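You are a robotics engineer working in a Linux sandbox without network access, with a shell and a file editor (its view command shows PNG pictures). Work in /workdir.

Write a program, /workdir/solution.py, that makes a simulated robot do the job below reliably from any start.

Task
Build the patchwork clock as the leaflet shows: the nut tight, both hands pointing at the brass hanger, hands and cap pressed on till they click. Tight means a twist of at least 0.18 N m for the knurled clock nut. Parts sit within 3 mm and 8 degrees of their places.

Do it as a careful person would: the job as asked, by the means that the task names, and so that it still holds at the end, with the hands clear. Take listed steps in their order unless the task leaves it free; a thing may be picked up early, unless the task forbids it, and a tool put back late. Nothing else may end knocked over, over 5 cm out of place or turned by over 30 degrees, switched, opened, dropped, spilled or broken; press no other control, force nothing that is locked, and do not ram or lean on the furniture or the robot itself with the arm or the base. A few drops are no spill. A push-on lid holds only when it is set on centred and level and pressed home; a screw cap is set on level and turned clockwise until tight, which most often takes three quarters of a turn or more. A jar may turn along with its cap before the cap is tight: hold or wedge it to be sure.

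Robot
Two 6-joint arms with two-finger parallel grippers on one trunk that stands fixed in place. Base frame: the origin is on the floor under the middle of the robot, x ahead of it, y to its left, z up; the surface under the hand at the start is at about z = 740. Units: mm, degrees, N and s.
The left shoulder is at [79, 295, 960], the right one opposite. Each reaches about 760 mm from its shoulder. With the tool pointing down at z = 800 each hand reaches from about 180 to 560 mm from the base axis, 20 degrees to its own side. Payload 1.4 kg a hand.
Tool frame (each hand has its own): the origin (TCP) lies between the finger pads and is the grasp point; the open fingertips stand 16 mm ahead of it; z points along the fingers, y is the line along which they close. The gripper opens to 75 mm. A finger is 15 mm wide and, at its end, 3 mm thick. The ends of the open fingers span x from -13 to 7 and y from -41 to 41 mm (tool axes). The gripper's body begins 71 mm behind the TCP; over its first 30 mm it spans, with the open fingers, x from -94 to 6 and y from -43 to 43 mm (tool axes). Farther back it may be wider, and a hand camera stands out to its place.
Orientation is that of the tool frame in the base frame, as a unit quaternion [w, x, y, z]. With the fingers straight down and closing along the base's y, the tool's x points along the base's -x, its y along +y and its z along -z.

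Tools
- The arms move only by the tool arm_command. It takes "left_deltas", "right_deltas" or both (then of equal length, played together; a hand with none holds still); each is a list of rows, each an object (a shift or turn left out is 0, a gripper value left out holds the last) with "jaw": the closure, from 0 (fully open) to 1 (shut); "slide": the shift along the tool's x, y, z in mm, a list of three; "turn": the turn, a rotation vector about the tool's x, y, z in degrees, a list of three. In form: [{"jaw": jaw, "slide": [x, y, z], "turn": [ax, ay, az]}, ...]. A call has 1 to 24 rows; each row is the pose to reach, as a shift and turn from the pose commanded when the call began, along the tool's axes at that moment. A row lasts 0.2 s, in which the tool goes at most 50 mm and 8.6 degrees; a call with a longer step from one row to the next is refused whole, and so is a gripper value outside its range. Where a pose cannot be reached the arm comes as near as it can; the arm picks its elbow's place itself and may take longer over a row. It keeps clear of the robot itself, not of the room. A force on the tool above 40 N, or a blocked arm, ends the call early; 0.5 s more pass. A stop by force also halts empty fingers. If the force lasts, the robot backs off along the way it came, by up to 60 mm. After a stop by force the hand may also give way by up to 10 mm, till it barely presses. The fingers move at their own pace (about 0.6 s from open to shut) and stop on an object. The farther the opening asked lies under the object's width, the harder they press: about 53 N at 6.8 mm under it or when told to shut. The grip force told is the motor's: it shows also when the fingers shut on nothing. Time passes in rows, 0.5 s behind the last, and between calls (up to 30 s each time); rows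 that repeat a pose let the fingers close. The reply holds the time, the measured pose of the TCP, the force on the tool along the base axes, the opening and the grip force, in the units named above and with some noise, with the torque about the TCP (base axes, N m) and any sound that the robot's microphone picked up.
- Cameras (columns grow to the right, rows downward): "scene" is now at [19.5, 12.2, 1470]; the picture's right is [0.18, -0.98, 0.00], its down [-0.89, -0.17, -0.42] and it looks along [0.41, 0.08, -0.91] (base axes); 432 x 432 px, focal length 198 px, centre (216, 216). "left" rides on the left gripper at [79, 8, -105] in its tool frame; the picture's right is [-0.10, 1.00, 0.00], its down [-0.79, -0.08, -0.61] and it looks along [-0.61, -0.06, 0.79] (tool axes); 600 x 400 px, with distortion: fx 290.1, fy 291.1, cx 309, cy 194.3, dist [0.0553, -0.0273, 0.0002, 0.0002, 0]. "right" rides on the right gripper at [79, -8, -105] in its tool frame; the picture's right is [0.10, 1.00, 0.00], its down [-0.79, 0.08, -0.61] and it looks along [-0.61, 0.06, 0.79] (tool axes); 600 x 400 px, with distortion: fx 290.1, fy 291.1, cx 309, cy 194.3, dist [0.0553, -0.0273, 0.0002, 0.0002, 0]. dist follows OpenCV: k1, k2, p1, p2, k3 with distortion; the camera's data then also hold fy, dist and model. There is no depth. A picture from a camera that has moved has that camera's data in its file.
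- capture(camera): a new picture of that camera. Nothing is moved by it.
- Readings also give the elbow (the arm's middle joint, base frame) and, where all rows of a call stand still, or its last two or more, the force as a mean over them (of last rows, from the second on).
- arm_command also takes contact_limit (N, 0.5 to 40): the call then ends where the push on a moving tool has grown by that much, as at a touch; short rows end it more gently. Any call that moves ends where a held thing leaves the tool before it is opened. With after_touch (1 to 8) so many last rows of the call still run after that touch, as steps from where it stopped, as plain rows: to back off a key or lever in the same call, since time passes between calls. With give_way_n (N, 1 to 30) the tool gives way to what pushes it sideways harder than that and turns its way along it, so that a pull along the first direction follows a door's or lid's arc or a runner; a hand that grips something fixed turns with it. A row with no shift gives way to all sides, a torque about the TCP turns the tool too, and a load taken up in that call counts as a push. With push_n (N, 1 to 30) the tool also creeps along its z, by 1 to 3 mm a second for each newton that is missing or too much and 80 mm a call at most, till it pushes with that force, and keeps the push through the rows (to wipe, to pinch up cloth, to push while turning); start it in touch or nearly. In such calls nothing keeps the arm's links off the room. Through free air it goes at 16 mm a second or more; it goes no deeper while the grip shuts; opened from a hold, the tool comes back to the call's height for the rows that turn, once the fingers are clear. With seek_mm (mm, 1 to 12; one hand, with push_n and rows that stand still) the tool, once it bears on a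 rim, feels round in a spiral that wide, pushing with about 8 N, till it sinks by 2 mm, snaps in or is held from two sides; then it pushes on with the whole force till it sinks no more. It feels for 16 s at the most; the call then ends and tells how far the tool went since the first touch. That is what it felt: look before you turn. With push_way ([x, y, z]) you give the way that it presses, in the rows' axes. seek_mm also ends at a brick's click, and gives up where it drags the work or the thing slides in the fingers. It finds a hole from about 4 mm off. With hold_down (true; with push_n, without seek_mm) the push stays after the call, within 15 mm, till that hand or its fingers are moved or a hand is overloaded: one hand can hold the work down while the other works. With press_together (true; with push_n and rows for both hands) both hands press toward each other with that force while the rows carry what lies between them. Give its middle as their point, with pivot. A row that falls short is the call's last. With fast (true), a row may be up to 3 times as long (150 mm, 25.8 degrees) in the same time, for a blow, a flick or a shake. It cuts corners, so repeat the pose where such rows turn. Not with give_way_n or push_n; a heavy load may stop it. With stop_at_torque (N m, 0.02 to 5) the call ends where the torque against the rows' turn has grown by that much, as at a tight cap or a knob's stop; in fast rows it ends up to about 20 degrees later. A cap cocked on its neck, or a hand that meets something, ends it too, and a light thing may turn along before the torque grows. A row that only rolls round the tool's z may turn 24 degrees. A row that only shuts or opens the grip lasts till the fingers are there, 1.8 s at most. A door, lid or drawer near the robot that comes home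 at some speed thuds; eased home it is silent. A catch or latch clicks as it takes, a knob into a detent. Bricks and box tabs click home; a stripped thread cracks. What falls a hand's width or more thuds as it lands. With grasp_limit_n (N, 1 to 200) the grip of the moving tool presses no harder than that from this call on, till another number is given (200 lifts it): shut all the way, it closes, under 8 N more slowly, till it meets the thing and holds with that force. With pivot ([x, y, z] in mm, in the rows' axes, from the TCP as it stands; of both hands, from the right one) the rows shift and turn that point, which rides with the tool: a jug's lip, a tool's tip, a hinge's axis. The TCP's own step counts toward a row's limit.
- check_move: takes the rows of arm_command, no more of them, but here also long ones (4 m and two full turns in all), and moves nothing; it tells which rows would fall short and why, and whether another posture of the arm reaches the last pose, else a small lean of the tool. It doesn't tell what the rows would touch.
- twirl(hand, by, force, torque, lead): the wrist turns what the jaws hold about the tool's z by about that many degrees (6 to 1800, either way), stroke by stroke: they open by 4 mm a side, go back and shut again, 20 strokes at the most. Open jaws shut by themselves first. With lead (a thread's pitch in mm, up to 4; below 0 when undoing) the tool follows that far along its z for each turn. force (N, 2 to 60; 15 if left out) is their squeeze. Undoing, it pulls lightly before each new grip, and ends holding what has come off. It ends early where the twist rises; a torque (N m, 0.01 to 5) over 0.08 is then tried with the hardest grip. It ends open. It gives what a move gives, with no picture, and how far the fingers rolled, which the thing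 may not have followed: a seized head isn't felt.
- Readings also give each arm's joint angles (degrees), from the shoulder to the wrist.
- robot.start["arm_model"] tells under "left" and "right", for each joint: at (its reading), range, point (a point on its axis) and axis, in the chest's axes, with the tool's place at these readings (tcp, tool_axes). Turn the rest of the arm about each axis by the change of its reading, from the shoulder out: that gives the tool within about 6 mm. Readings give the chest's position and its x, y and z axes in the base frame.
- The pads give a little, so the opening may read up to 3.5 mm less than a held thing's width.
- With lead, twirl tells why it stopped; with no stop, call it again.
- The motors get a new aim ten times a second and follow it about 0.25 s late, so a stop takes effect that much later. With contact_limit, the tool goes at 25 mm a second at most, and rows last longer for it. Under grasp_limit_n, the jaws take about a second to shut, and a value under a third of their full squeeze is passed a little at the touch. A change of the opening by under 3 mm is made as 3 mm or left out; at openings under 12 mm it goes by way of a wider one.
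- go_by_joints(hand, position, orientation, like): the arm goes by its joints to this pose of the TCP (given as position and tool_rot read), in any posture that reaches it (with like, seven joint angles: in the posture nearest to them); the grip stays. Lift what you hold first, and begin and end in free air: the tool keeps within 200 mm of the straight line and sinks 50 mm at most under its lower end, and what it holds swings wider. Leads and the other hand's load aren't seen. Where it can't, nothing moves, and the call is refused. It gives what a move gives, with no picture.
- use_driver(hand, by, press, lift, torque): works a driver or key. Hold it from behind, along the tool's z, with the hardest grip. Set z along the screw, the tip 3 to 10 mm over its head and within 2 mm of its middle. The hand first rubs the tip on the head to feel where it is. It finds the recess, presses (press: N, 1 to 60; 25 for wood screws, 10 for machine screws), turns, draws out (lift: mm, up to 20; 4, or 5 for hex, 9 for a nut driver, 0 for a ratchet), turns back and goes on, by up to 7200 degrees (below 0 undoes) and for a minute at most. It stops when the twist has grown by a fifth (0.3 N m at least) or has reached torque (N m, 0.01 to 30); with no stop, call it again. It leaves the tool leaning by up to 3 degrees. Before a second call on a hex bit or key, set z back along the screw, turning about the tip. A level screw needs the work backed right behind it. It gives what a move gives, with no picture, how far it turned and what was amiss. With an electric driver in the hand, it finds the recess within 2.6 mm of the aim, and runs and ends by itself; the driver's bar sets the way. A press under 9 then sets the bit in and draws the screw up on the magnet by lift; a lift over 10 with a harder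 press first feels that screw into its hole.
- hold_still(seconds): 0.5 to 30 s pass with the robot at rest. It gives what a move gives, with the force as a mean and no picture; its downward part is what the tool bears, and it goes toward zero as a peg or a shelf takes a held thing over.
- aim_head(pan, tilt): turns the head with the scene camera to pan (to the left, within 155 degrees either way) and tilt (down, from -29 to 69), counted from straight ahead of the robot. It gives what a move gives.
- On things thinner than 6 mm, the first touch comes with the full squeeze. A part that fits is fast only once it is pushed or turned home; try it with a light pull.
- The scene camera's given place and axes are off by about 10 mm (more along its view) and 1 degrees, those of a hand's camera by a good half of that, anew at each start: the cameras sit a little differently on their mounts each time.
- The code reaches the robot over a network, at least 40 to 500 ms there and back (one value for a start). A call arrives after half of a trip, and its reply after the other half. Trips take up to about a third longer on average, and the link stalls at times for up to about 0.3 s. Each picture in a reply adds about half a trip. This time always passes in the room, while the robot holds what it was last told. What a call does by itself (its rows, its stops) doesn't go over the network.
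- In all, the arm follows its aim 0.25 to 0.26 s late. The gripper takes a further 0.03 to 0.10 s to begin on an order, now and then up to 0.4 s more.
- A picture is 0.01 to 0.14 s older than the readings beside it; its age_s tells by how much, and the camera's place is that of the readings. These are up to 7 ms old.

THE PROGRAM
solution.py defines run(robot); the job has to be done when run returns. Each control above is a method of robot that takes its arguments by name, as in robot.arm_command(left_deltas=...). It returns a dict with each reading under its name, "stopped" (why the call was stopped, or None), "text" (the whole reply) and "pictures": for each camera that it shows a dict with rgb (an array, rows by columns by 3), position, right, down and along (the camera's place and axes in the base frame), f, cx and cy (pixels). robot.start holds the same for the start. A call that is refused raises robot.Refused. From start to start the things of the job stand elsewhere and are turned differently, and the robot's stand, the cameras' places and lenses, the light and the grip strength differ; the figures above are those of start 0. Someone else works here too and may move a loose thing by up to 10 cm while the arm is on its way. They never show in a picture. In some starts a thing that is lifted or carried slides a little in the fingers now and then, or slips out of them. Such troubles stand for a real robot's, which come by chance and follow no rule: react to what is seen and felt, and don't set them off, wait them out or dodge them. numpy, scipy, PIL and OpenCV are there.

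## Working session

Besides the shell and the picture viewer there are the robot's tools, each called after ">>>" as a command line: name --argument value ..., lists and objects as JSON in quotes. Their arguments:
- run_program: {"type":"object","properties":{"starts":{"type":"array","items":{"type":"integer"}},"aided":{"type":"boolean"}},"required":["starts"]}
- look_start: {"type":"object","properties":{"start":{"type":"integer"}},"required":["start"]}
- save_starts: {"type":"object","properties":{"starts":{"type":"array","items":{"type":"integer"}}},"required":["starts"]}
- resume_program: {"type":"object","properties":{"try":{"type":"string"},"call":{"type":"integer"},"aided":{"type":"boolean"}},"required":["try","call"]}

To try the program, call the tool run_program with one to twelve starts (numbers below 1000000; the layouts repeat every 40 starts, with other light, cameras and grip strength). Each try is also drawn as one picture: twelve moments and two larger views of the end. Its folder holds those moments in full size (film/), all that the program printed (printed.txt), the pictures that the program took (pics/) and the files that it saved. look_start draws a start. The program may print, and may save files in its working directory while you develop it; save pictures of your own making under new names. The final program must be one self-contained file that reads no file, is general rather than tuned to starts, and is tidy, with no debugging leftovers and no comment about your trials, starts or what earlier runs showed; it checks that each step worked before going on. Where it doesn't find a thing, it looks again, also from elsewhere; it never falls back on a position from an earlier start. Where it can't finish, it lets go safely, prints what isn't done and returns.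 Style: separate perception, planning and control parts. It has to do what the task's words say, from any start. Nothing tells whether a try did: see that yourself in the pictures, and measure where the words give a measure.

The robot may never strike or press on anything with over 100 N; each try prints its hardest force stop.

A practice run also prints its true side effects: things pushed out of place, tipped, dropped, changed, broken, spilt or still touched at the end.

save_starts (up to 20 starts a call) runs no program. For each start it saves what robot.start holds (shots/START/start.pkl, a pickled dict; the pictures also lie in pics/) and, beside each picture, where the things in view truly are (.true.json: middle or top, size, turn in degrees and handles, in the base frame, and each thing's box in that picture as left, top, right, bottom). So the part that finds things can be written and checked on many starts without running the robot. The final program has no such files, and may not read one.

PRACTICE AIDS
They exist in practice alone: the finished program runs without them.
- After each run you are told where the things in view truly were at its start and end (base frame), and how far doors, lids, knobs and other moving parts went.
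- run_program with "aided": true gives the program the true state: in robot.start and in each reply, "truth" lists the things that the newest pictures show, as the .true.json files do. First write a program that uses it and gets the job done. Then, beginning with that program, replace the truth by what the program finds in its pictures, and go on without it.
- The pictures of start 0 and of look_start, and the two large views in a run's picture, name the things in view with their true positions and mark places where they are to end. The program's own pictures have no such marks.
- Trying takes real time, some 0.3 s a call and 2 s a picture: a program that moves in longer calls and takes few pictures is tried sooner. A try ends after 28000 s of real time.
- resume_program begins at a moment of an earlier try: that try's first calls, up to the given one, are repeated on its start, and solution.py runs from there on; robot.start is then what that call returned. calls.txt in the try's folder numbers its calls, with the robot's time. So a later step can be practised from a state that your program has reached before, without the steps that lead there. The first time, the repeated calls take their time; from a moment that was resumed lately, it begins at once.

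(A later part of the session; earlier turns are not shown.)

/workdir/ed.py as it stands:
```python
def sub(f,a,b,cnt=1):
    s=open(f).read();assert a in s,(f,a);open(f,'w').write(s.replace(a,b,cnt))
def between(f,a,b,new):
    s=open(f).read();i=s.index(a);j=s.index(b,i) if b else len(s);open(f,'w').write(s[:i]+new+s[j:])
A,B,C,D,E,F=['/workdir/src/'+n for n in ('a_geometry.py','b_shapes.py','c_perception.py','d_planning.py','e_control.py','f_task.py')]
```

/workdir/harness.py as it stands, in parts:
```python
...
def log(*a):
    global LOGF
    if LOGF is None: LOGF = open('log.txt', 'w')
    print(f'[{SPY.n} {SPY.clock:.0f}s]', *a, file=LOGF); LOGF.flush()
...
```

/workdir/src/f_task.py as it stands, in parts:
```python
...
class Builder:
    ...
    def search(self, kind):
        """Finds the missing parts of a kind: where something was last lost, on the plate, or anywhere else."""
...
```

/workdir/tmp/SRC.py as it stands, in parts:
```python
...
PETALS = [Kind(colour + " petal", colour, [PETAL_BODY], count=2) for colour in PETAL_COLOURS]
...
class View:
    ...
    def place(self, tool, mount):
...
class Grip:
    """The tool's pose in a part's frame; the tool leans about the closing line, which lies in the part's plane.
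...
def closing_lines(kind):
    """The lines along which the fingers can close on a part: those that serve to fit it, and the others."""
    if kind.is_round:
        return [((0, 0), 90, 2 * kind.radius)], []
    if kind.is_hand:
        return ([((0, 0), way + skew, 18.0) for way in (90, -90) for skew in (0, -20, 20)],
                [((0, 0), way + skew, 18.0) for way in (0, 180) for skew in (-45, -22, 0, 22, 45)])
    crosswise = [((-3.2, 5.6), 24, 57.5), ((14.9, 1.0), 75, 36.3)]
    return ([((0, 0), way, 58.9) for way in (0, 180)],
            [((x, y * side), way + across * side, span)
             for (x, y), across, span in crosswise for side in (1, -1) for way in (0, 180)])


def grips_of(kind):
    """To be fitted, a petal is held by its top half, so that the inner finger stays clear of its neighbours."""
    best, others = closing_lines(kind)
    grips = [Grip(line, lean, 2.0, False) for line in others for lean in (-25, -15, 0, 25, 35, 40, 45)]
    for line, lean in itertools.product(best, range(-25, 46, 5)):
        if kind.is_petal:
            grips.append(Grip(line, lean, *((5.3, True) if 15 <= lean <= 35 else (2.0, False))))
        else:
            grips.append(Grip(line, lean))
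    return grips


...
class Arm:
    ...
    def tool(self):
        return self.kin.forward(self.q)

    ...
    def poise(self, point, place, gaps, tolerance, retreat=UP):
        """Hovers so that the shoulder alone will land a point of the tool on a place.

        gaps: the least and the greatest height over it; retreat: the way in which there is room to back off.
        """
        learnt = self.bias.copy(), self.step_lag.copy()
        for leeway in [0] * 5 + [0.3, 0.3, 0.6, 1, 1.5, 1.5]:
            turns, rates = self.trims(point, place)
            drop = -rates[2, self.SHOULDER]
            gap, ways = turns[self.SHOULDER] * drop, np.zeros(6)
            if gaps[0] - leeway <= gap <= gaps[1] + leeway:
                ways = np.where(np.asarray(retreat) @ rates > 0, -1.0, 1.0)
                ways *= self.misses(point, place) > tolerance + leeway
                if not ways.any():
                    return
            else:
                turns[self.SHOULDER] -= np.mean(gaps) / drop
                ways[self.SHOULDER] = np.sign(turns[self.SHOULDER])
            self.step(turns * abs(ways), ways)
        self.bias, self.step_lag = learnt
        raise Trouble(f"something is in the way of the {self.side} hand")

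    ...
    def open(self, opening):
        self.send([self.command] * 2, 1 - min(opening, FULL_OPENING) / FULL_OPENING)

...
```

```bash
cd /workdir && W=150 ./lg 041_start15 "PLAN|TROUBLE|on seat|FEEL|FELT|TEXT|sink" 519 680 | cut -c1-130; W=250 ./lg 041_start15 "." 1374 1396 | cut -c1-200
```

```text
[519 1120s] PLAN (blue petal, left, lean, 20, exact, True, cramp 0, from, [566.69, 332.61, 740. ], to, [496.17, 82.2 , 763.5 ], se
[535 1155s] on seat [ 1.34 -0.41 25.29] rv[ 0.17 -0.05 0.61] TRUE [ 1.3 -0.7 25. ] -0 tilt 1
[537 1160s] sink left 4.17 [ 0.67 -0.52 5.59] rv[-0.18 0.32 0.16]
[537 1160s] FEEL blue petal mouth z 5.4 depth 5.4
[539 1163s] on seat [0.42 0.01 5.21] rv[1.15 1.06 0.78] TRUE [ 0.4 -0.4 5. ] -1 tilt 1
[542 1168s] on seat [-0.13 0.11 5. ] rv[1.02 1.29 1.1 ] TRUE [-0.6 -0.1 4. ] -1 tilt 1
[545 1174s] on seat [-0.33 -0.01 4.74] rv[0.99 1.89 1.13] TRUE [-0.6 -0.1 4. ] -1 tilt 1
[548 1180s] on seat [-0.42 0.03 4.63] rv[1.27 2.14 1.11] TRUE [-0.6 -0.1 4. ] -1 tilt 1
[551 1185s] on seat [-0.37 0.07 4.38] rv[1.27 2.29 0.88] TRUE [-0.6 -0.1 4. ] -1 tilt 1
[554 1191s] on seat [-0.49 -0.04 4.4 ] rv[1.5 2.45 0.79] TRUE [-0.6 -0.1 4. ] -1 tilt 1
[554 1191s] FELT False [ 0.01 0.49 -1.15] TRUE [-0.6 -0.1 4. ] -1 tilt 1
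[557 1195s] on seat [-0.2 -1.77 15.4 ] rv[0.28 2.41 0.22] TRUE [-0.2 -2.3 15. ] -1 tilt 2
[559 1200s] sink left 2.95 [ 1.8 -1.99 4.35] rv[-0.44 0.36 -0.18]
[559 1200s] FEEL blue petal mouth z 5.4 depth 5.4
[561 1203s] on seat [ 4.17 -3.36 6.42] rv[ 0.33 0.47 -0.05] TRUE [ 4.5 -3.9 6. ] -2 tilt 2
[564 1208s] on seat [-3.24 0.54 6.37] rv[0.39 1.2 1.13] TRUE [-2.5 0.5 6. ] -1 tilt 2
[567 1214s] on seat [2.87 0.58 6.54] rv[0.78 0.58 0.46] TRUE [2.9 0.9 6. ] -2 tilt 2
[570 1220s] on seat [-0.52 -1.39 6.58] rv[0.07 0.65 0.24] TRUE [ 0.1 -1.4 6. ] -1 tilt 2
[573 1225s] on seat [2.25 2.06 6.66] rv[0.84 0.53 0.47] TRUE [2.3 2.1 6. ] -1 tilt 2
[576 1231s] on seat [-0.83 0.21 6.17] rv[0.47 0.74 0.13] TRUE [-0.6 -0.1 6. ] -1 tilt 2
[576 1231s] FELT False [0.22 0.83 0.72] TRUE [-0.6 -0.1 6. ] -1 tilt 2
[579 1235s] on seat [-1.09 -1.03 17.72] rv[-0.46 1.12 0.04] TRUE [-0.9 -1. 17. ] -1 tilt 2
[581 1239s] sink left 2.58 [-0.02 -1.64 4. ] rv[-0.42 0.41 -0.06]
[581 1239s] FEEL blue petal mouth z 5.4 depth 5.4
[583 1242s] on seat [ 0.88 -0.96 5.98] rv[0.49 0.56 0.45] TRUE [ 1. -1.7 6. ] -2 tilt 2
[586 1248s] on seat [-0.09 0.78 5.78] rv[0.98 0.62 0.57] TRUE [-0.3 0.9 5. ] -1 tilt 2
[589 1254s] on seat [-0.09 0.56 5.49] rv[1.01 0.81 0.61] TRUE [-0.3 0.9 5. ] -1 tilt 2
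[592 1259s] on seat [-0.05 0.17 5.34] rv[1.18 1.18 0.34] TRUE [ 0.4 -0.4 5. ] -2 tilt 1
[595 1265s] on seat [-0.36 0.58 5.24] rv[1.09 1.34 0.28] TRUE [-0.6 -0.1 5. ] -2 tilt 1
[598 1270s] on seat [-0.84 0.08 5.33] rv[1.09 1.46 0.34] TRUE [-0.6 -0.1 5. ] -2 tilt 1
[598 1270s] FELT False [ 0.11 0.84 -0.17] TRUE [-0.6 -0.1 5. ] -2 tilt 1
[601 1274s] on seat [-1.06 -1.62 16.76] rv[0.19 1.49 0.01] TRUE [-1.2 -2. 16. ] -2 tilt 2
[603 1279s] sink left 2.94 [ 0.1 -2.24 4.35] rv[-0.6 0.31 -0.26]
[603 1279s] FEEL blue petal mouth z 5.4 depth 5.4
[605 1282s] on seat [ 2.06 -3.33 6.66] rv[ 0.02 0.31 -0.18] TRUE [ 2.6 -3.2 6. ] -2 tilt 3
[608 1287s] on seat [-3.52 0.56 6.12] rv[0.2 0.77 0.29] TRUE [-3.7 -0. 6. ] -2 tilt 2
[611 1293s] on seat [-0.62 -0.99 6.12] rv[ 0.19 0.34 -0.18] TRUE [-0.8 -1. 6. ] -3 tilt 3
[614 1298s] on seat [-1.78 1.05 5.84] rv[ 0.47 0.41 -0.04] TRUE [-2.4 0.6 6. ] -2 tilt 2
[617 1304s] on seat [-1.74 0.98 5.78] rv[0.66 0.58 0.05] TRUE [-1.5 0.3 5. ] -2 tilt 2
[620 1310s] on seat [-1.64 0.86 5.67] rv[ 0.53 0.44 -0.18] TRUE [-1.5 0.3 5. ] -2 tilt 2
[620 1310s] FELT False [0.85 1.64 0.24] TRUE [-1.5 0.3 5. ] -2 tilt 2
[622 1314s] TROUBLE in fit_petal the blue petal does not go onto its rib
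[628 1329s] sink left 6.21 [158.62 -43.66 -19.39] rv[ -0.23 -0.12 135.74]
[650 1382s] PLAN (blue petal, left, lean, 35, exact, True, cramp 0, from, [566.86, 331.37, 740. ], to, [497.29, 82.28, 763.5 ], se
[664 1412s] on seat [ 3.16 -5.14 23.66] rv[ 0.26 -0.28 0.2 ] TRUE [ 2.9 -5.5 24. ] -2 tilt 2
[666 1416s] sink left 4.99 [ 3.25 -2.81 6.38] rv[-0.03 0.08 -0.11]
[666 1416s] FEEL blue petal mouth z 5.4 depth 5.4
[668 1420s] on seat [ 4.1 -3.94 6.57] rv[ 0.35 0.49 -0.12] TRUE [ 4.2 -4.9 6. ] -3 tilt 2
[671 1425s] on seat [ 0.93 -0.69 6.3 ] rv[0.59 0.46 0.7 ] TRUE [ 1. -1.7 6. ] -2 tilt 2
[674 1431s] on seat [-0.48 1.1 0.45] rv[0.93 0.35 0.43] TRUE [-0.3 0.9 0. ] -1 tilt 2
[674 1431s] FELT True [ 1.13 0.48 -4.97] TRUE [-0.3 0.9 0. ] -1 tilt 2
[679 1438s] PLAN (blue petal, right, lean, 20, exact, True, cramp 0, from, [ 369.29, -319.46, 740. ], to, [ 430.12, -159.9 , 740. 
[1374 2890s] fit cap ag 1.00 n 29 vis 1.00 [-2.07 -0.06 0.34] [12.42 -3.2 1.37]
[1374 2890s] fit cap ag 1.00 n 29 vis 1.00 [-1.03 0.58 0. ] [ 7.49 -2.53 -0.12]
[1374 2890s] fit cap ag 1.00 n 24 vis 1.00 [0.1 1.14 1.69] [ 9.43 -2.51 -1.12]
[1374 2890s] fit cap ag 1.00 n 29 vis 1.00 [-0.79 -0.58 -0.4 ] [ 3.81 -0.27 0.22]
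[1374 2890s] fit cap ag 1.00 n 29 vis 1.00 [-0.59 0.17 -0.15] [ 0.45 -0.46 -0.41]
[1374 2890s] fit cap ag 1.00 n 24 vis 1.00 [0.62 0.64 1.25] [ 1.98 0.1 -0.04]
[1374 2890s] fit cap ag 0.96 n 27 vis 1.00 [-1.08 -1.43 1.79] [-6.33 7.01 -3.31]
[1374 2890s] fit cap ag 1.00 n 29 vis 1.00 [ 0.27 -0.18 0.8 ] [ 7.13 -7.3 -2.59]
[1374 2890s] fit cap ag 1.00 n 23 vis 1.00 [1.63 0.86 0.64] [ 1.19 -5.11 -0.41]
[1374 2890s] fit cap ag 0.96 n 27 vis 1.00 [-0.8 -1.41 1.13] [-4.76 5. -1.36]
[1374 2890s] fit cap ag 1.00 n 29 vis 1.00 [-0.33 0.01 -0.19] [ 2.7 -2.32 -0.98]
[1374 2890s] fit cap ag 1.00 n 23 vis 1.00 [1.01 1.13 0.08] [ 0.45 -1.69 0. ]
[1374 2890s] fit cap ag 1.00 n 29 vis 1.00 [-0.73 -1.04 1.28] [-2.36 -4.54 -3.07]
[1374 2890s] fit cap ag 0.96 n 27 vis 1.00 [-2.09 0.76 0.9 ] [18.97 20.86 0.3 ]
[1374 2890s] fit cap ag 1.00 n 24 vis 1.00 [0.04 1.47 0.79] [ -2.87 -16.26 -1.9 ]
[1374 2890s] fit cap ag 1.00 n 29 vis 1.00 [ 0.17 -1.24 1.9 ] [-2.26 -3.78 -0.61]
[1374 2890s] fit cap ag 0.82 n 23 vis 1.00 [-0.79 0.29 -1.05] [ 7.61 12.09 0.02]
[1374 2890s] fit cap ag 1.00 n 23 vis 1.00 [0.03 1.32 0.34] [ -2.82 -10.4 -0.37]
[1374 2890s] fit cap ag 1.00 n 29 vis 1.00 [-2.16 -0.25 0.64] [ 19.34 -12.38 4.12]
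[1374 2890s] fit cap ag 1.00 n 29 vis 1.00 [-0.77 1.09 0.59] [ 11. -11.52 -1.53]
[1374 2890s] fit cap ag 1.00 n 24 vis 1.00 [-0.66 1.17 2.6 ] [ 14.23 -12.38 1.96]
[1374 2890s] fit cap ag 1.00 n 29 vis 1.00 [-0.7 -0.79 -0.38] [ 5.02 -1.32 0.94]
[1374 2890s] fit cap ag 1.00 n 29 vis 1.00 [-0.52 0.47 -0.11] [ 1.87 -2.25 0.36]
[1374 2890s] fit cap ag 1.00 n 24 vis 1.00 [0.42 0.65 1.37] [ 2.81 -1.11 -0.02]
[1374 2890s] fit cap ag 1.00 n 29 vis 1.00 [-1.44 -1.09 0.29] [ 2.63 -18.33 0.19]
[1374 2890s] fit cap ag 1.00 n 29 vis 1.00 [-0.63 1.39 0.62] [ -3.32 -17.01 1.67]
[1374 2890s] fit cap ag 1.00 n 24 vis 1.00 [-0.51 0.81 2.15] [ 0.95 -17.28 -0.39]
[1374 2890s] fit cap ag 1.00 n 29 vis 1.00 [-0.79 -0.77 -0.38] [ 1.55 -2.52 0.61]
[1374 2890s] fit cap ag 1.00 n 29 vis 1.00 [-0.51 0.51 -0.02] [-1.56 -2.65 -0.26]
[1374 2890s] fit cap ag 1.00 n 24 vis 1.00 [0.58 0.48 1.34] [ 0.57 -1.72 -0.18]
[1374 2890s] fit cap ag 1.00 n 29 vis 1.00 [-1.4 -1.23 0.08] [17.85 -8.42 2.66]
[1374 2890s] fit cap ag 1.00 n 29 vis 1.00 [-1.05 1.11 0.38] [ 11.42 -10.24 2.58]
[1374 2890s] fit cap ag 1.00 n 24 vis 1.00 [-0.82 0.71 2.05] [14.47 -8.37 0.36]
[1374 2890s] fit cap ag 1.00 n 29 vis 1.00 [-0.46 -0.98 -0.39] [ 4.07 -0.44 0.67]
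[1374 2890s] fit cap ag 1.00 n 29 vis 1.00 [-0.63 0.26 -0.12] [ 1.07 -1.45 0.02]
[1374 2890s] fit cap ag 1.00 n 24 vis 1.00 [0.34 0.73 1.29] [ 2.23 -0.3 -0.21]
[1374 2890s] fit cap ag 1.00 n 29 vis 1.00 [-0.4 -2. 0.07] [-5.83 -9.27 1.83]
[1374 2890s] fit cap ag 1.00 n 29 vis 1.00 [-1.49 -0.12 0.39] [-10.34 -11.11 1.12]
[1374 2890s] fit cap ag 1.00 n 24 vis 1.00 [0.1 0.22 1.46] [-5.54 -8.96 -0.77]
[1374 2890s] fit cap ag 1.00 n 29 vis 1.00 [-0.42 -1.08 -0.4 ] [-0.39 -0.97 0.04]
[1374 2890s] fit cap ag 1.00 n 29 vis 1.00 [-0.71 -0.02 -0.02] [-3.13 -2.01 0.34]
[1374 2890s] fit cap ag 1.00 n 24 vis 1.00 [0.55 0.71 1.17] [-0.39 -0.5 -0.02]
[1374 2890s] fit cap ag 1.00 n 29 vis 1.00 [-1.16 -0.95 0.9 ] [ 2.28 -12.7 -1.32]
[1374 2890s] fit cap ag 1.00 n 29 vis 1.00 [-0.99 0.74 1.18] [ -2.96 -13.26 2.67]
[1374 2890s] fit cap ag 1.00 n 24 vis 1.00 [-0.04 0.79 2.58] [ 1.04 -11.84 0.33]
[1374 2890s] fit cap ag 1.00 n 29 vis 1.00 [-0.7 -0.86 -0.37] [ 1.35 -1.54 -0.34]
[1374 2890s] fit cap ag 1.00 n 29 vis 1.00 [-0.65 0.27 -0.01] [-1.53 -1.79 0.75]
[1374 2890s] fit cap ag 1.00 n 24 vis 1.00 [0.59 0.57 1.26] [ 0.46 -0.85 0.14]
[1374 2890s] fit cap ag 0.52 n 11 vis 1.00 [ 0.03 0.46 -1.47] [ 2.95 -3.33 0.22]
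[1374 2890s] fit cap ag 0.69 n 11 vis 1.00 [ 0.81 -0.27 0.2 ] [ 4.46 -6.99 2.24]
[1374 2890s] fit cap ag 0.50 n 11 vis 1.00 [-0.47 0.38 -0.99] [-0.36 -0.83 -0.14]
[1374 2890s] fit cap ag 0.62 n 10 vis 1.00 [ 0.44 -0.15 0.43] [ 1.41 -2.16 0.25]
[1374 2890s] fit cap ag 0.43 n 10 vis 1.00 [ 1.22 -2.19 -0.16] [-4.1 -6.28 -2.35]
[1374 2890s] fit cap ag 0.41 n 7 vis 1.00 [-0.1 0.13 -0.62] [ 5.61 5.46 -0.68]
[1374 2890s] fit cap ag 0.45 n 10 vis 1.00 [ 0.46 -1.03 -0.14] [-0.31 -1.1 -0.17]
[1374 2890s] fit cap ag 0.41 n 7 vis 1.00 [-0.41 -0.33 -1.5 ] [ 0.89 2.08 -0.05]
[1374 2890s] fit cap ag 0.62 n 13 vis 1.00 [-0.93 0.47 -1.62] [-17.06 -3.39 -3.09]
[1374 2890s] fit cap ag 0.53 n 9 vis 1.00 [ 0.16 -0.33 -0.42] [-3.8 -7.06 1.43]
[1374 2890s] fit cap ag 0.52 n 11 vis 1.00 [ 0.06 -0.01 -0.96] [-2.21 -1.46 0.07]
[1374 2890s] fit cap ag 0.56 n 9 vis 1.00 [-0.96 0.66 0.63] [-0.97 -2.14 0.12]
[1374 2890s] fit cap ag 0.48 n 10 vis 1.00 [-0.64 0.17 -0.82] [-2.3 -2.01 -0.37]
[1374 2890s] fit cap ag 0.56 n 9 vis 1.00 [0.67 0.1 0.7 ] [-13.81 0.41 0.06]
[1374 2890s] fit cap ag 0.57 n 12 vis 1.00 [-0.89 0.42 -1.01] [-0.6 -1.05 -0.05]
[1374 2890s] fit cap ag 0.62 n 10 vis 1.00 [ 0.91 -0.37 0.17] [-2.04 -0.04 0.28]
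[1374 2890s] fit cap ag 0.52 n 11 vis 1.00 [-1.74 1.32 -0.9 ] [11.45 -2.71 -3.01]
[1374 2890s] fit cap ag 0.69 n 11 vis 1.00 [-1.38 0.82 -0.49] [-7.46 3.04 0.75]
[1374 2890s] fit cap ag 0.48 n 10 vis 1.00 [-0.16 0.21 -0.37] [ 2.53 1.64 -0.41]
[1374 2890s] fit cap ag 0.75 n 12 vis 1.00 [ 0.02 0.07 -0.02] [-2.42 0.56 0.11]
[1374 2890s] fit cap ag 0.35 n 7 vis 1.00 [ 0.21 -0.25 -1.12] [5.56 7.79 2.79]
[1374 2890s] fit cap ag 0.41 n 7 vis 1.00 [ 0.7 -1.37 -2.74] [ 0.03 -1.19 -0.1 ]
[1374 2890s] fit cap ag 0.40 n 8 vis 1.00 [ 0.73 -0.72 -0.02] [-1.46 2.25 -0.79]
[1374 2890s] fit cap ag 0.44 n 7 vis 1.00 [ 0.48 -0.95 0.74] [ 0.17 1.06 -0.07]
[1374 2890s] fit cap ag 0.52 n 11 vis 1.00 [ 0.53 -1.21 -0.63] [ 5.6 17.2 3.64]
[1374 2890s] fit cap ag 0.69 n 11 vis 1.00 [ 0.22 -1.22 -1.31] [ 2.45 7.09 -0.08]
[1374 2890s] fit cap ag 0.29 n 6 vis 1.00 [-0.23 -1.15 -2.26] [-0.01 0.07 0.1 ]
[1374 2890s] fit cap ag 0.69 n 11 vis 1.00 [-0.01 0.33 -0.13] [ 2.22 -2.23 -0.18]
[1374 2890s] fit cap ag 0.29 n 6 vis 1.00 [ 0.15 -0.04 -1.85] [ 6.38 -1.71 -2.87]
[1374 2890s] fit cap ag 0.59 n 10 vis 1.00 [ 0.16 0.63 -0.95] [ 8.65 -6.79 -2.67]
[1374 2890s] fit cap ag 0.24 n 5 vis 1.00 [ 0.13 -0.82 -1.4 ] [1.7 0.25 0.78]
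[1374 2890s] fit cap ag 0.62 n 10 vis 1.00 [0.02 0.18 0.38] [ 0.35 -3.02 0.08]
[1374 2890s] STRAYS cap [([ 690.28, -152.03, 739.58], 5, 6]
[1374 2890s] CHECKPOINT 1374 plan cap
[1374 2890s] PLAN (cap, right, lean, 45, exact, True, cramp 0, from, [ 690.28, -152.03, 740. ], to, [350., -80., 740.], RELAY, q, [ 12., 68., -29., 8., 6., -6.], [ 38., 26., 60., -40., 2., -1.] 0.8s
[1374 2890s] PICK
[1376 2902s] travel miss right [-1.55 1.77 -0.85 -0.21 0.22 0.12]
[1377 2902s] sight [ 2.38 0.84 0.04 0. 0. -0. ]
[1378 2905s] line miss [-1.97 0.78 -1.13 -0.3 0.12 0.17] F [-9.3 -1.29 2.42]
[1379 2905s] fit cap ag 0.65 n 47 vis 1.00 [ 1.01 -0.37 0.05] [-0.01 0.04 0. ]
[1380 2907s] line miss [-3.26 0.16 -3.23 -0.03 0.42 -0.07] F [-10.65 -2.14 2.59]
[1381 2909s] step J2+ want 0.31 got -0.29 (bias 0.04 lag 0.24 others 0.48
[1382 2912s] step J2+ want 0.43 got 0.05 (bias 0.10 lag 0.30 others 0.08
[1383 2914s] step J2+ want 0.41 got 0.03 (bias 0.16 lag 0.35 others 0.05
[1384 2916s] step J2+ want 0.41 got 0.01 (bias 0.22 lag 0.35 others 0.12
[1385 2919s] step J2+ want 0.39 got 0.03 (bias 0.28 lag 0.35 others 0.09
[1386 2921s] step J2+ want 0.39 got 0.04 (bias 0.34 lag 0.35 others 0.09
[1387 2924s] step J2+ want 0.38 got -0.28 (bias 0.40 lag 0.35 others 0.49
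[1388 2926s] step J2+ want 0.49 got 0.37 (bias 0.42 lag 0.35 others 0.90
[1389 2928s] step J2+ want 0.42 got 0.17 (bias 0.47 lag 0.35 others 0.42
[1390 2930s] step J2+ want 0.40 got -0.02 (bias 0.50 lag 0.35 others 0.03
[1391 2932s] step J2+ want 0.41 got 0.03 (bias 0.50 lag 0.35 others 0.07
[1391 2932s] TROUBLE in poise something is in the way of the right hand
[1391 2932s] FREE_HANDS
[1392 2933s] in step left
[1395 2939s] REVIEW_PLATE
[1395 2939s] LOOK_AROUND
```

```bash
cd /workdir && cat > tdepth.py <<'EOF'
import re,glob,sys,numpy as np
def vec(s): return np.array([float(x) for x in re.findall(r'-?\d+\.?\d*(?:e-?\d+)?',s)])
rows=[]
for d in sorted(sum([glob.glob(f'runs/{r}_*') for r in sys.argv[1:]],[])):
    cur=None
    for l in open(d+'/log.txt'):
        m=re.match(r'\[(\d+) \d+s\]\s+(.*)',l)
        if not m: continue
        n,t=m.groups()
        if t.startswith('PLAN'):
            mm=re.search(r"'(\w+) petal', '(\w+)', 'lean', (-?\d+)",t);plan=mm and mm.groups();cur=None
        if t.startswith('FIT_PETAL'): cur=dict(run=d[5:],n=n,plan=plan,hold=None,strokes=0,z=[],ok=False);rows.append(cur)
        if cur is None: continue
        if t.startswith('hold') and cur['hold'] is None: cur['hold']=vec(t.split('ag')[0])
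        if t.startswith('STROKE'): cur['strokes']+=1
        mm=re.search(r'TRUE (\[.*?\])',t)
        if mm and t.startswith('on seat'):
            v=vec(mm[1])
            if abs(v[0])<1.1 and abs(v[1])<1.1 and 1.5<v[2]<5.5: cur['z'].append(v[2])
        if t.startswith('FELT True'): cur['ok']=True;cur['end']=vec(mm[1]) if mm else None
        if t.startswith('TROUBLE'): cur=None
rows=[r for r in rows if r['hold'] is not None]
for r in sorted(rows,key=lambda r:r['hold'][2]):
    if len(r['z'])>=2 or r['hold'][2]<-2.2 or r['strokes']>6: print(r['run'],r['n'],*r['plan'],'hold',r['hold'][:3],r['hold'][3:],'strokes',r['strokes'],'stuck',len(r['z']),r['z'][-1:],r['ok'],r.get('end'))
z=np.array([r['hold'][2] for r in rows]);print(len(z),z.mean(),z.std(),np.percentile(z,[1,5,25,50,75,95,99]))
EOF
python tdepth.py 037 038 041 | cut -c1-170
```

```text
038_start19 522 green right 35 hold [ 0.49  1.37 -3.84] [-0.48 -0.05  0.5 ] strokes 5 stuck 5 [np.float64(2.0)] False None
038_start4 156 red left 20 hold [ 0.2  -0.43 -3.1 ] [-0.61  1.13  0.34] strokes 0 stuck 0 [] True [ 0.5 -0.2  0. ]
041_start19 308 green right 35 hold [ 0.57  1.47 -3.07] [-0.56 -0.66  0.16] strokes 1 stuck 1 [np.float64(2.0)] True [-1.   0.7  2. ]
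041_start12 263 yellow left 20 hold [ 0.62 -0.96 -2.95] [-0.18  0.24  0.09] strokes 2 stuck 0 [] True [-0.9 -0.2  0. ]
037_start12 247 yellow left 20 hold [ 0.57 -0.34 -2.71] [ 0.16  0.22 -0.08] strokes 2 stuck 0 [] True [-0.8  0.5  0. ]
038_start15 202 yellow left 20 hold [ 0.21  1.39 -2.53] [-1.26  0.48  0.14] strokes 20 stuck 14 [np.float64(4.0)] False None
037_start8 225 yellow right 20 hold [ 0.5   0.91 -2.5 ] [ 0.37 -0.63 -0.38] strokes 1 stuck 0 [] True [ 0.2 -0.6  0. ]
041_start15 227 yellow left 20 hold [ 0.16  0.62 -2.49] [-0.89  0.06 -0.47] strokes 15 stuck 11 [np.float64(4.0)] False None
038_start2 417 blue right 20 hold [ 0.3   2.03 -2.44] [ 0.04 -0.23 -1.23] strokes 10 stuck 11 [np.float64(4.0)] False None
038_start18 232 red right 20 hold [ 0.04 -1.2  -2.43] [ 0.95 -0.14  0.6 ] strokes 0 stuck 0 [] True [-1.5  0.2  0. ]
037_start11 226 yellow right 20 hold [-0.02 -0.62 -2.39] [1.61 0.12 0.07] strokes 2 stuck 0 [] True [-0.7  0.5  0. ]
041_start19 435 purple left 20 hold [ 0.32 -0.4  -2.39] [-0.11  0.29 -0.11] strokes 4 stuck 1 [np.float64(5.0)] True [-0.6 -0.4  0. ]
037_start4 207 yellow right 35 hold [ 0.18  1.29 -2.29] [ 1.27  0.03 -0.27] strokes 2 stuck 0 [] True [ 0.3 -1.2  2. ]
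041_start15 532 blue left 20 hold [ 0.33  1.99 -2.28] [-0.95 -0.57 -1.16] strokes 20 stuck 11 [np.float64(5.0)] False None
037_start5 161 yellow right 20 hold [ 0.08  2.61 -2.24] [-1.54 -0.48 -0.54] strokes 10 stuck 9 [np.float64(2.0)] True [-0.9 -0.9  2. ]
037_start1 146 yellow right 20 hold [ 0.42 -0.98 -2.21] [ 0.33 -0.47  0.04] strokes 2 stuck 0 [] True [-0.2 -1.1  0. ]
041_start5 156 yellow right 25 hold [ 0.09  1.99 -1.9 ] [-1.89 -0.29 -0.96] strokes 9 stuck 8 [np.float64(2.0)] True [-0.3  0.4  2. ]
037_start11 334 green right 20 hold [ 0.15 -1.43 -1.69] [-1.08 -0.25 -0.19] strokes 8 stuck 0 [] True [0.1 0.4 0. ]
041_start9 495 pink right 35 hold [-0.04  2.45 -1.52] [1.44 0.04 1.19] strokes 20 stuck 0 [] False None
037_start12 355 blue left 20 hold [ 0.3   0.15 -1.21] [-1.28 -0.31 -0.91] strokes 3 stuck 3 [np.float64(2.0)] True [-0.7  0.4  2. ]
037_start4 295 green right 20 hold [ 0.19 -0.38 -1.2 ] [-0.44 -0.4   0.39] strokes 8 stuck 1 [np.float64(2.0)] True [-0.4 -0.4  0. ]
037_start12 667 pink left 20 hold [ 0.39  1.55 -1.17] [1.   0.05 0.07] strokes 20 stuck 0 [] False None
038_start15 592 blue left 20 hold [ 0.24  1.22 -1.1 ] [-1.19 -0.54 -1.12] strokes 20 stuck 10 [np.float64(3.0)] False None
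041_start14 420 blue left 20 hold [ 0.08  1.41 -0.96] [-1.44 -0.34 -0.62] strokes 20 stuck 13 [np.float64(5.0)] False None
041_start15 780 purple right 35 hold [-0.1  -0.61 -0.95] [-1.21 -0.55 -0.32] strokes 8 stuck 0 [] True [ 0.7 -0.5  0. ]
041_start10 294 green right 20 hold [ 0.15 -0.33 -0.8 ] [-0.89  0.07 -0.15] strokes 9 stuck 1 [np.float64(2.0)] True [ 0.7 -0.1  2. ]
038_start19 321 yellow left 20 hold [ 0.06  1.97 -0.78] [-1.82 -0.2  -0.06] strokes 20 stuck 14 [np.float64(4.0)] False None
038_start13 556 pink left 20 hold [ 0.39  0.78 -0.76] [-0.77 -0.96 -0.78] strokes 4 stuck 2 [np.float64(2.0)] True [-0.8  0.1  2. ]
037_start10 196 yellow left 20 hold [ 0.36  0.46 -0.54] [-0.58 -0.85 -0.68] strokes 7 stuck 1 [np.float64(2.0)] True [0.7 0.1 2. ]
041_start12 353 blue left 20 hold [ 0.19  1.72 -0.31] [-1.1  -0.34 -0.73] strokes 3 stuck 2 [np.float64(3.0)] True [-1.   0.5  3. ]
037_start10 456 purple left 20 hold [ 0.14 -0.51 -0.17] [-1.39 -0.74 -0.55] strokes 5 stuck 2 [np.float64(2.0)] True [-0.2 -0.4  2. ]
038_start16 496 pink left 35 hold [ 0.12 -1.89  0.09] [-1.8  -0.48 -0.65] strokes 3 stuck 3 [np.float64(2.0)] True [-0.2  0.2  2. ]
037_start8 555 pink right 30 hold [ 0.4  -0.98  1.44] [ 1.51 -1.1   2.12] strokes 10 stuck 1 [np.float64(2.0)] True [-0.9  0.2  2. ]
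038_start14 231 yellow left 20 hold [ 0.15 -0.01  2.22] [ 1.8  -0.89 -2.74] strokes 5 stuck 2 [np.float64(2.0)] True [ 0.5 -0.5  1. ]
405 -0.20106172839506176 1.0909228661520067 [-2.7028 -1.924  -0.91   -0.17    0.45    1.556   2.6   ]
```

```bash
cd /workdir && python - <<'EOF'
from ed import *
sub(D,'''    return ([((0, 0), way, 58.9) for way in (0, 180)],
''','''    aside = 0.0 if kind is PETALS[-1] else -1.2         # away from the one neighbour that is there before it
    return ([((0, aside), way, 58.9) for way in (0, 180)],
''')
sub(D,'''Grip(line, lean, *((5.3, True) if 15 <= lean <= 35 else (2.0, False)))''','''Grip(line, lean, *((5.3, True, -0.7) if 15 <= lean <= 35 else (2.0, False)))''')
sub(E,'''            if gaps[0] - leeway <= gap <= gaps[1] + leeway:
''','''            if gaps[0] - leeway <= gap and min(gap, self.tool(point)[2] - place[2]) <= gaps[1] + leeway:
''')
EOF
W=150 ./lg 041_start17 "PLAN|TROUBLE|on seat|FEEL|FELT|TEXT|sink|LOWERED|corrected|plate \[|PRESS" 1079 1216 | cut -c1-200 | sed -e 's/plate \[[^]]*\]//' | cut -c1-125
```

```text
[1079 2268s] PLAN (minute hand, left, lean, 5, exact, True, cramp 0, from, [314.14, 49.27, 740. ], to, [445.8, 186.1, 801.5],
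[1091 2293s] sink left 2.15 None
[1098 2305s] sink left 3.96 None
[1104 2315s]  [-0.11 1.89 69.21] rv[ 0.24 -0.32 0.18] TRUE [-13.4 0.5 29.5] -1 tilt 0
[1104 2315s] on seat [ 0.35 1.65 69.16] rv[-0.26 1.04 -0.53] TRUE [-13.4 0.5 29.5] -1 tilt 0
[1106 2318s]  [ 0.72 -1.38 57.06] rv[-0.31 0.18 -0.24] TRUE [-13.4 0.5 29.5] -1 tilt 0
[1106 2318s] on seat [ 0.57 -1.46 57.09] rv[ 0.1 -0.73 -0.44] TRUE [-13.4 0.5 29.5] -1 tilt 0
[1108 2320s]  [ 0.04 -0.55 54.51] rv[-0.01 -0.23 0.29] TRUE [-13.4 0.5 29.5] -1 tilt 0
[1108 2320s] on seat [-0.09 -0.5 54.51] rv[ 0.01 -0.31 0.26] TRUE [-13.4 0.5 29.5] -1 tilt 0
[1111 2327s] LOWERED [ 0.17 0.3 44.25] rv[ 0.46 -0.61 0.28] TRUE [-23.1 24.7 20. ] -47 tilt 0
[1111 2327s] FEEL minute hand mouth z 45.5 depth 3.0
[1113 2330s]  [-0.06 0.27 44.95] rv[ 0.49 -0.61 0.38] TRUE [-23.1 24.7 20. ] -47 tilt 0
[1113 2330s] corrected 0.55
[1116 2335s]  [-0.42 0.09 45.49] rv[ 0.52 -0.57 0.36] TRUE [-23.1 24.7 20. ] -47 tilt 0
[1119 2341s]  [ 0.04 0.04 45.48] rv[ 0.54 -0.54 0.29] TRUE [-23.1 24.7 20. ] -47 tilt 0
[1122 2346s]  [ 0.26 -0.34 45.49] rv[ 0.47 -0.42 0.21] TRUE [-23.1 24.7 20. ] -47 tilt 0
[1125 2352s]  [-0.11 0.57 45.49] rv[ 0.58 -0.48 0.32] TRUE [-23.1 24.7 20. ] -47 tilt 0
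[1128 2357s]  [ 0.09 0.1 45.49] rv[ 0.51 -0.41 0.29] TRUE [-23.1 24.7 20. ] -47 tilt 0
[1131 2362s]  [ 0.13 0.09 45.48] rv[ 0.54 -0.31 0.26] TRUE [-23.1 24.7 20. ] -47 tilt 0
[1134 2368s]  [ 0.11 0.06 45.47] rv[ 0.57 -0.28 0.23] TRUE [-23.1 24.7 20. ] -47 tilt 0
[1137 2373s]  [ 0.09 0.08 45.53] rv[ 0.56 -0.19 0.2 ] TRUE [-23.1 24.7 20. ] -47 tilt 0
[1140 2379s]  [ 0.09 0.05 45.51] rv[ 0.58 -0.12 0.17] TRUE [-23.1 24.7 20. ] -47 tilt 0
[1143 2384s]  [-1.13 -1.69 45.48] rv[0.2 0.14 0.16] TRUE [-23.1 24.7 20. ] -47 tilt 0
[1143 2384s] FELT False [-1.13 -1.69 -0.02] TRUE [-23.1 24.7 20. ] -47 tilt 0
[1147 2390s]  [ 0.76 -0.76 66.48] rv[-0.18 -0.23 0.03] TRUE [-13.4 0.5 29.5] -1 tilt 0
[1147 2390s] on seat [ 0.98 -0.86 66.45] rv[-0.51 0.63 0.24] TRUE [-13.4 0.5 29.5] -1 tilt 0
[1149 2393s]  [ 0.49 -1.05 57.45] rv[-0.14 0.12 -0.09] TRUE [-13.4 0.5 29.5] -1 tilt 0
[1149 2393s] on seat [ 0.47 -1.04 57.47] rv[ 0.06 -0.33 -0.3 ] TRUE [-13.4 0.5 29.5] -1 tilt 0
[1151 2395s]  [ 0.77 -0.33 54.76] rv[ 0.01 -0.26 -0.2 ] TRUE [-13.4 0.5 29.5] -1 tilt 0
[1151 2395s] on seat [ 0.71 -0.35 54.76] rv[ 0.07 -0.41 -0.2 ] TRUE [-13.4 0.5 29.5] -1 tilt 0
[1153 2400s] LOWERED [ 1.07 0.19 49.9 ] rv[ 0.32 -0.59 -0.09] TRUE [-23.1 24.7 20. ] -47 tilt 0
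[1153 2400s] FEEL minute hand mouth z 50.5 depth 3.0
[1155 2403s]  [ 0.94 0.31 50.63] rv[ 0.36 -0.6 -0.01] TRUE [-13.4 0.5 29.5] -1 tilt 0
[1155 2403s] corrected -0.13
[1157 2408s] FELT True [-1.68 0.45 -4.98] TRUE [-23.1 24.7 20. ] -47 tilt 0
[1158 2410s] LOWERED [ 0.06 -0.15 45.87] rv[-0.17 -0.39 0.41] TRUE [-23.1 24.7 20. ] -47 tilt 0
[1158 2410s] FEEL minute hand mouth z 45.5 depth 3.0
[1160 2414s]  [-1.61 0.52 45.18] rv[-0.27 -0.29 0.7 ] TRUE [-23.1 24.7 20. ] -47 tilt 0
[1160 2414s] corrected 0.32
[1163 2419s]  [-0.1 0.05 45.47] rv[-0.12 -0.12 0.34] TRUE [-23.1 24.7 20. ] -47 tilt 0
[1166 2424s]  [ 0.16 -0.15 45.51] rv[-0.12 0.01 0.28] TRUE [-23.1 24.7 20. ] -47 tilt 0
[1169 2430s]  [-0.01 0.2 45.47] rv[-0.09 -0.01 0.33] TRUE [-23.1 24.7 20. ] -47 tilt 0
[1172 2435s]  [ 0.16 -0.2 45.49] rv[-0.18 0.09 0.26] TRUE [-23.1 24.7 20. ] -47 tilt 0
[1175 2440s]  [-0.06 0.29 45.49] rv[-0.13 0.07 0.32] TRUE [-23.1 24.7 20. ] -47 tilt 0
[1178 2446s]  [-0.06 0.34 45.49] rv[-0.18 0.14 0.31] TRUE [-23.1 24.7 20. ] -47 tilt 0
[1181 2451s]  [-0.07 0.26 45.45] rv[-0.22 0.28 0.25] TRUE [-23.1 24.7 20. ] -47 tilt 0
[1184 2456s]  [-0.06 0.24 45.46] rv[-0.29 0.41 0.22] TRUE [-23.6 24.3 20. ] -46 tilt 0
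[1187 2462s]  [-0.05 0.28 45.45] rv[-0.32 0.51 0.2 ] TRUE [-23.6 24.3 20. ] -46 tilt 0
[1190 2467s]  [-0.08 0.28 45.49] rv[-0.45 0.63 0.17] TRUE [-23.6 24.3 20. ] -46 tilt 0
[1190 2467s] FELT False [-0.08 0.28 -0.01] TRUE [-23.6 24.3 20. ] -46 tilt 0
[1194 2473s]  [-0.05 -1.49 61.37] rv[-0.66 0.42 0.11] TRUE [-13.4 0.5 29.5] -1 tilt 0
[1194 2473s] on seat [ 0.15 -1.42 61.34] rv[-0.97 1.33 -0.15] TRUE [-13.4 0.5 29.5] -1 tilt 0
[1196 2476s]  [ 1.55 -0.58 58.36] rv[-0.18 0.24 0.11] TRUE [-13.4 0.5 29.5] -1 tilt 0
[1196 2476s] on seat [ 1.52 -0.55 58.36] rv[-0.16 0.14 0.03] TRUE [-13.4 0.5 29.5] -1 tilt 0
[1198 2478s]  [ 0.68 -1.2 51.93] rv[-0.09 -0.02 0.22] TRUE [-13.4 0.5 29.5] -1 tilt 0
[1198 2478s] on seat [ 0.23 -1.1 51.94] rv[ 0.18 -0.73 -0.18] TRUE [-13.4 0.5 29.5] -1 tilt 0
[1200 2483s] LOWERED [ 0.92 0.91 50.15] rv[ 0.57 -1.08 -0.19] TRUE [-13.4 0.5 29.5] -1 tilt 0
[1200 2483s] FEEL minute hand mouth z 50.5 depth 3.0
[1202 2486s]  [ 0.89 0.63 50.64] rv[ 0.55 -1.17 -0.06] TRUE [-13.4 0.5 29.5] -1 tilt 0
[1202 2486s] corrected -0.14
[1204 2491s] FELT True [-2.28 -1.37 -4.77] TRUE [-23.6 24.3 20. ] -46 tilt 0
[1206 2496s] LOWERED [ 0.1 -0.74 39.26] rv[-0.75 -0.68 0.25] TRUE [-23.6 24.3 20. ] -46 tilt 0
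[1207 2496s]  [-0.98 -0.01 38.41] rv[-0.86 -0.55 0.49] TRUE [-23.6 24.3 20. ] -46 tilt 0
[1208 2498s] PRESS -8.0 F [ 0.73 -0.16 8.49] at [-0.87 -0.42 37.94] lead -22 w 15.7
[1209 2500s] TEXT arm_command None heard: snap
[1209 2500s] PRESS -13.0 F [ 0.27 0.24 13.34] at [-0.84 -0.92 36.26] lead -32 w 15.7
[1210 2502s] PRESS -3.0 F [-3.48 1.17 4.79] at [-1.42 -0.32 37.44] lead -12 w 15.7
[1215 2508s] 
[1215 2508s] PLAN (cap, left, lean, 25, exact, True, cramp 0, from, [500.33, -68.72, 740. ], to, [445.26, 185.57, 809.5 ], se
```

```bash
cd /workdir && W=200 ./lg 041_start3 "." 419 492 | grep -v "fit plate\|SEATED\|fit [a-z]* petal ag.*\] \[.*\]$" | cut -c1-200 | head -70;  W=200 ./lg 041_start3 "fit blue" 443 470 | cut -c1-200; W=200 ./lg 041_start5 "." 202 220 | cut -c1-200 | head -30
```

```text
[419 908s] plate [ 1.86 -0.06 1.43 -0.41 -0.09 0.17]
[419 908s] CHECKPOINT 419 plan blue petal
[419 908s] PLAN (blue petal, right, lean, 20, exact, True, cramp 0, from, [ 519.65, -281.44, 740. ], to, [289.88, -0.1 , 740. ], RELAY, q, [ 3., 49., -1., 23., -0., 1.], [ 48., 40., 15., 34., 21., -81
[421 916s] travel miss left [-0.18 -0.64 0.99 0.07 -0.64 -0.06]
[421 916s] PICK
[422 917s] in step right
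[424 923s] travel miss right [-6.08 -1.88 -1.8 -0.07 0.93 -0.2 ]
[425 923s] sight [ 1.18 0.61 -0.02 0. 0. -0.21]
[426 926s] line miss [-0.05 -1.15 -0.19 -0.14 -0.12 -0.09] F [ 1.06 -1.19 2.45]
[428 929s] line miss [ 0.06 -0.63 0.16 0.11 0.02 -0.29] F [ 0.75 -1.21 2.66]
[429 930s] step J2+ want 0.85 got 0.91 (bias -0.06 lag -0.08 others 0.10
[430 932s] step J1+ want 0.19 got 0.09 (bias -0.01 lag -0.03 J4+ want -0.70 got -0.59 (bias -0.08 lag -0.09 others 0.01
[430 932s] poised in 2 [0.82 0.38] gap -0.4
[431 935s] squeeze 58.1
[432 935s] hold [ 0.17 0.95 -0.66] rv[ 0.94 -0.22 0.12] ag 0.99 w 58.1
[434 939s] SET_DOWN
[436 946s] travel miss right [ 0.13 0.2 -2.29 -0.17 0.36 -0.87]
[437 946s] hold [ 0.1 1.19 -0.45] rv[ 0.99 -0.24 0.12] ag 0.99 w 58.1
[438 948s] line miss [-0.18 -1.02 -0.53 -0.26 -0.05 -0.13] F [ 0.66 -0.54 2.63]
[439 950s] sink left 4.77 [186.3 36.38 -25.96] rv[-0.02 -0.56 6.47]
[439 950s] RELEASE
[443 957s] CHECKPOINT 443 plan blue petal
[443 957s] PLAN (blue petal, left, lean, 20, exact, True, cramp 0, from, [289.44, -2.76, 740. ], to, [416.74, 156.05, 763.5 ], seat, q, [-52., 33., 27., 11., -0., -2.], [-19., 35., 15., 33., -19., 67.
[445 964s] travel miss right [ 0.24 -2.07 0.86 -0.24 -0.38 -0.24]
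[445 964s] PICK
[446 965s] in step left
[448 972s] travel miss left [ 0.65 -2.19 1.99 -0.21 -0.35 -0.14]
[449 972s] sight [ 2.05 -1.1 0.17 0. 0. 0.05]
[450 974s] line miss [-0.78 0.32 -0.3 -0.1 0.14 0.06] F [-0.05 -1.09 2.73]
[451 974s] TROUBLE in pick the blue petal has moved
[451 974s] CHECKPOINT 451 plan blue petal
[451 974s] PLAN (blue petal, left, lean, 20, exact, True, cramp 0, from, [291.49, -3.86, 740. ], to, [416.74, 156.05, 763.5 ], seat, q, [-52., 33., 26., 11., -0., -2.], [-19., 35., 15., 33., -19., 67.
[451 974s] PICK
[452 977s] travel miss left [ 0.36 -0.02 -1.67 -0.17 -0.32 -0.09]
[453 977s] TROUBLE in sight_part the blue petal has moved
[453 977s] CHECKPOINT 453 plan blue petal
[453 977s] PLAN (blue petal, right, lean, 20, exact, True, cramp 6, from, [260.63, -72. , 740. ], to, [269.85, -60.06, 740. ], RELAY, q, [ 43., 29., 34., 27., 21., -87.], [ 44., 28., 35., 19., 19., -6
[455 985s] travel miss left [ 0.04 0.13 -1.06 -0.03 0.02 0.04]
[456 985s] TEXT check_move None every row is in reach
[456 985s] can_reach True
[456 985s] PICK
[457 986s] in step right
[459 993s] travel miss right [ 0.24 0.3 -0.25 0.09 -0.14 0.04]
[460 993s] sight [ 1.93 -3.04 6.1 0. 0. -0.58]
[461 995s] line miss [ 0.02 -0.51 -0.15 0.02 -0.08 -0.02] F [ 0.87 -0.78 2.48]
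[463 998s] line miss [ 0.36 0.08 -0.26 -0.13 0.05 -0.22] F [-0.18 0.28 2.74]
[464 999s] step J2+ want 1.13 got 1.03 (bias -0.08 lag -0.06 others 0.20
[465 1001s] step J4- want -0.88 got -0.94 (bias -0.01 lag -0.10 others 0.06
[466 1003s] step J1+ want -0.20 got -0.12 (bias 0.03 lag -0.05 others 0.07
[466 1003s] poised in 3 [0.41 0.05] gap 0.7
[467 1009s] squeeze 0.6
[467 1009s] TROUBLE in pick the fingers missed the blue petal
[467 1009s] FREE_HANDS
[468 1010s] in step left
[471 1016s] REVIEW_PLATE
[471 1016s] LOOK_AROUND
[473 1024s] travel miss right [-0.15 -0.57 1.52 -0.1 -0.64 -0.09]
[474 1029s] travel miss left [-0.65 0.97 0.17 0.07 -0.14 -0.04]
[477 1036s] travel miss left [ 0.58 0.59 -0.1 0.15 0. 0.17]
[480 1044s] travel miss left [-2.74 0.16 -3.17 0.13 0.58 -0.02]
[481 1044s] SEARCH
[481 1044s] INSPECT
[481 1044s] LOOK_AROUND
[483 1054s] travel miss left [-0.49 -1.11 1.6 -0.13 -0.31 -0.23]
[484 1055s] in step right
[485 1060s] travel miss right [-0.97 -1.07 -0.58 -0.05 0.36 -0.12]
[487 1065s] travel miss right [ 0.44 0.5 1.8 0.39 -0.44 0.25]
[490 1072s] travel miss right [ 1.08 3.21 -2.25 0.3 -0.11 0.02]
[491 1072s] STRAYS blue petal [([258.59, -70.75, 737.22], 3, -139]
[491 1072s] CHECKPOINT 491 plan blue petal
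[451 974s] fit blue petal ag 0.00 n 0 vis 1.00 [0. 0. 0.] [0. 0. 0.]
[462 995s] fit blue petal ag 0.76 n 94 vis 1.00 [ 0.3 1.3 -0.25] [-0.15 -0.31 -0.35]
[202 520s] fit plate ag 0.82 n 394 vis 0.53
[202 520s] plate [ 0.56 1.37 2.54 0.26 -0.15 0.1 ]
[202 520s] fit yellow petal ag 0.95 n 109 vis 1.00 [-0.55 0.95 -0.62] [ 1.46 0.05 -0.46]
[202 520s] fit yellow petal ag 0.94 n 108 vis 1.00 [-0.47 0.26 0.03] [ 0.37 0.1 -0.34]
[202 520s] SEATED yellow petal True 1 
[202 520s] CHECKPOINT 202 plan yellow petal
[202 520s] PLAN (yellow petal, left, lean, 35, exact, False, cramp 0, from, [592.37, 75.23, 740. ], to, [329.97, -79.84, 740. ], RELAY, q, [-21., 63., -24., 17., -6., 7.], [-62., 62., -26., 58., 34., 
[204 529s] travel miss right [-0.3 0.54 1.49 0.39 -0.58 0.07]
[204 529s] PICK
[205 530s] in step left
[207 539s] travel miss left [ 0.19 -1.29 -0.98 -0.05 -0.08 -0.05]
[208 539s] sight [-0.8 -0.34 2.35 0. 0. 0.07]
[209 542s] line miss [-1.84 0.36 -3.2 -0.06 0.53 -0.37] F [ 0.47 -0.91 2.52]
[210 542s] fit yellow petal ag 0.94 n 113 vis 1.00 [-0.45 1.33 0.06] [-1.02 -0.09 0.23]
[211 545s] line miss [-0.96 0.25 -1.44 0.14 -0.02 -0.27] F [ 8.75 -3.64 -2.37]
[212 548s] step J2+ want 0.57 got 0.61 (bias -0.14 lag -0.07 others 0.21
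[213 550s] step J4+ want -0.76 got -0.51 (bias -0.09 lag -0.17 others 0.10
[214 552s] step J1- want 0.20 got 0.23 (bias 0.03 lag -0.04 others 0.07
[214 552s] poised in 3 [0.23 0.96] gap 0.7
[215 558s] squeeze 0.0
[215 558s] TROUBLE in pick the fingers missed the yellow petal
[215 558s] FREE_HANDS
[219 566s] in step right
[219 566s] REVIEW_PLATE
[219 566s] LOOK_AROUND
```

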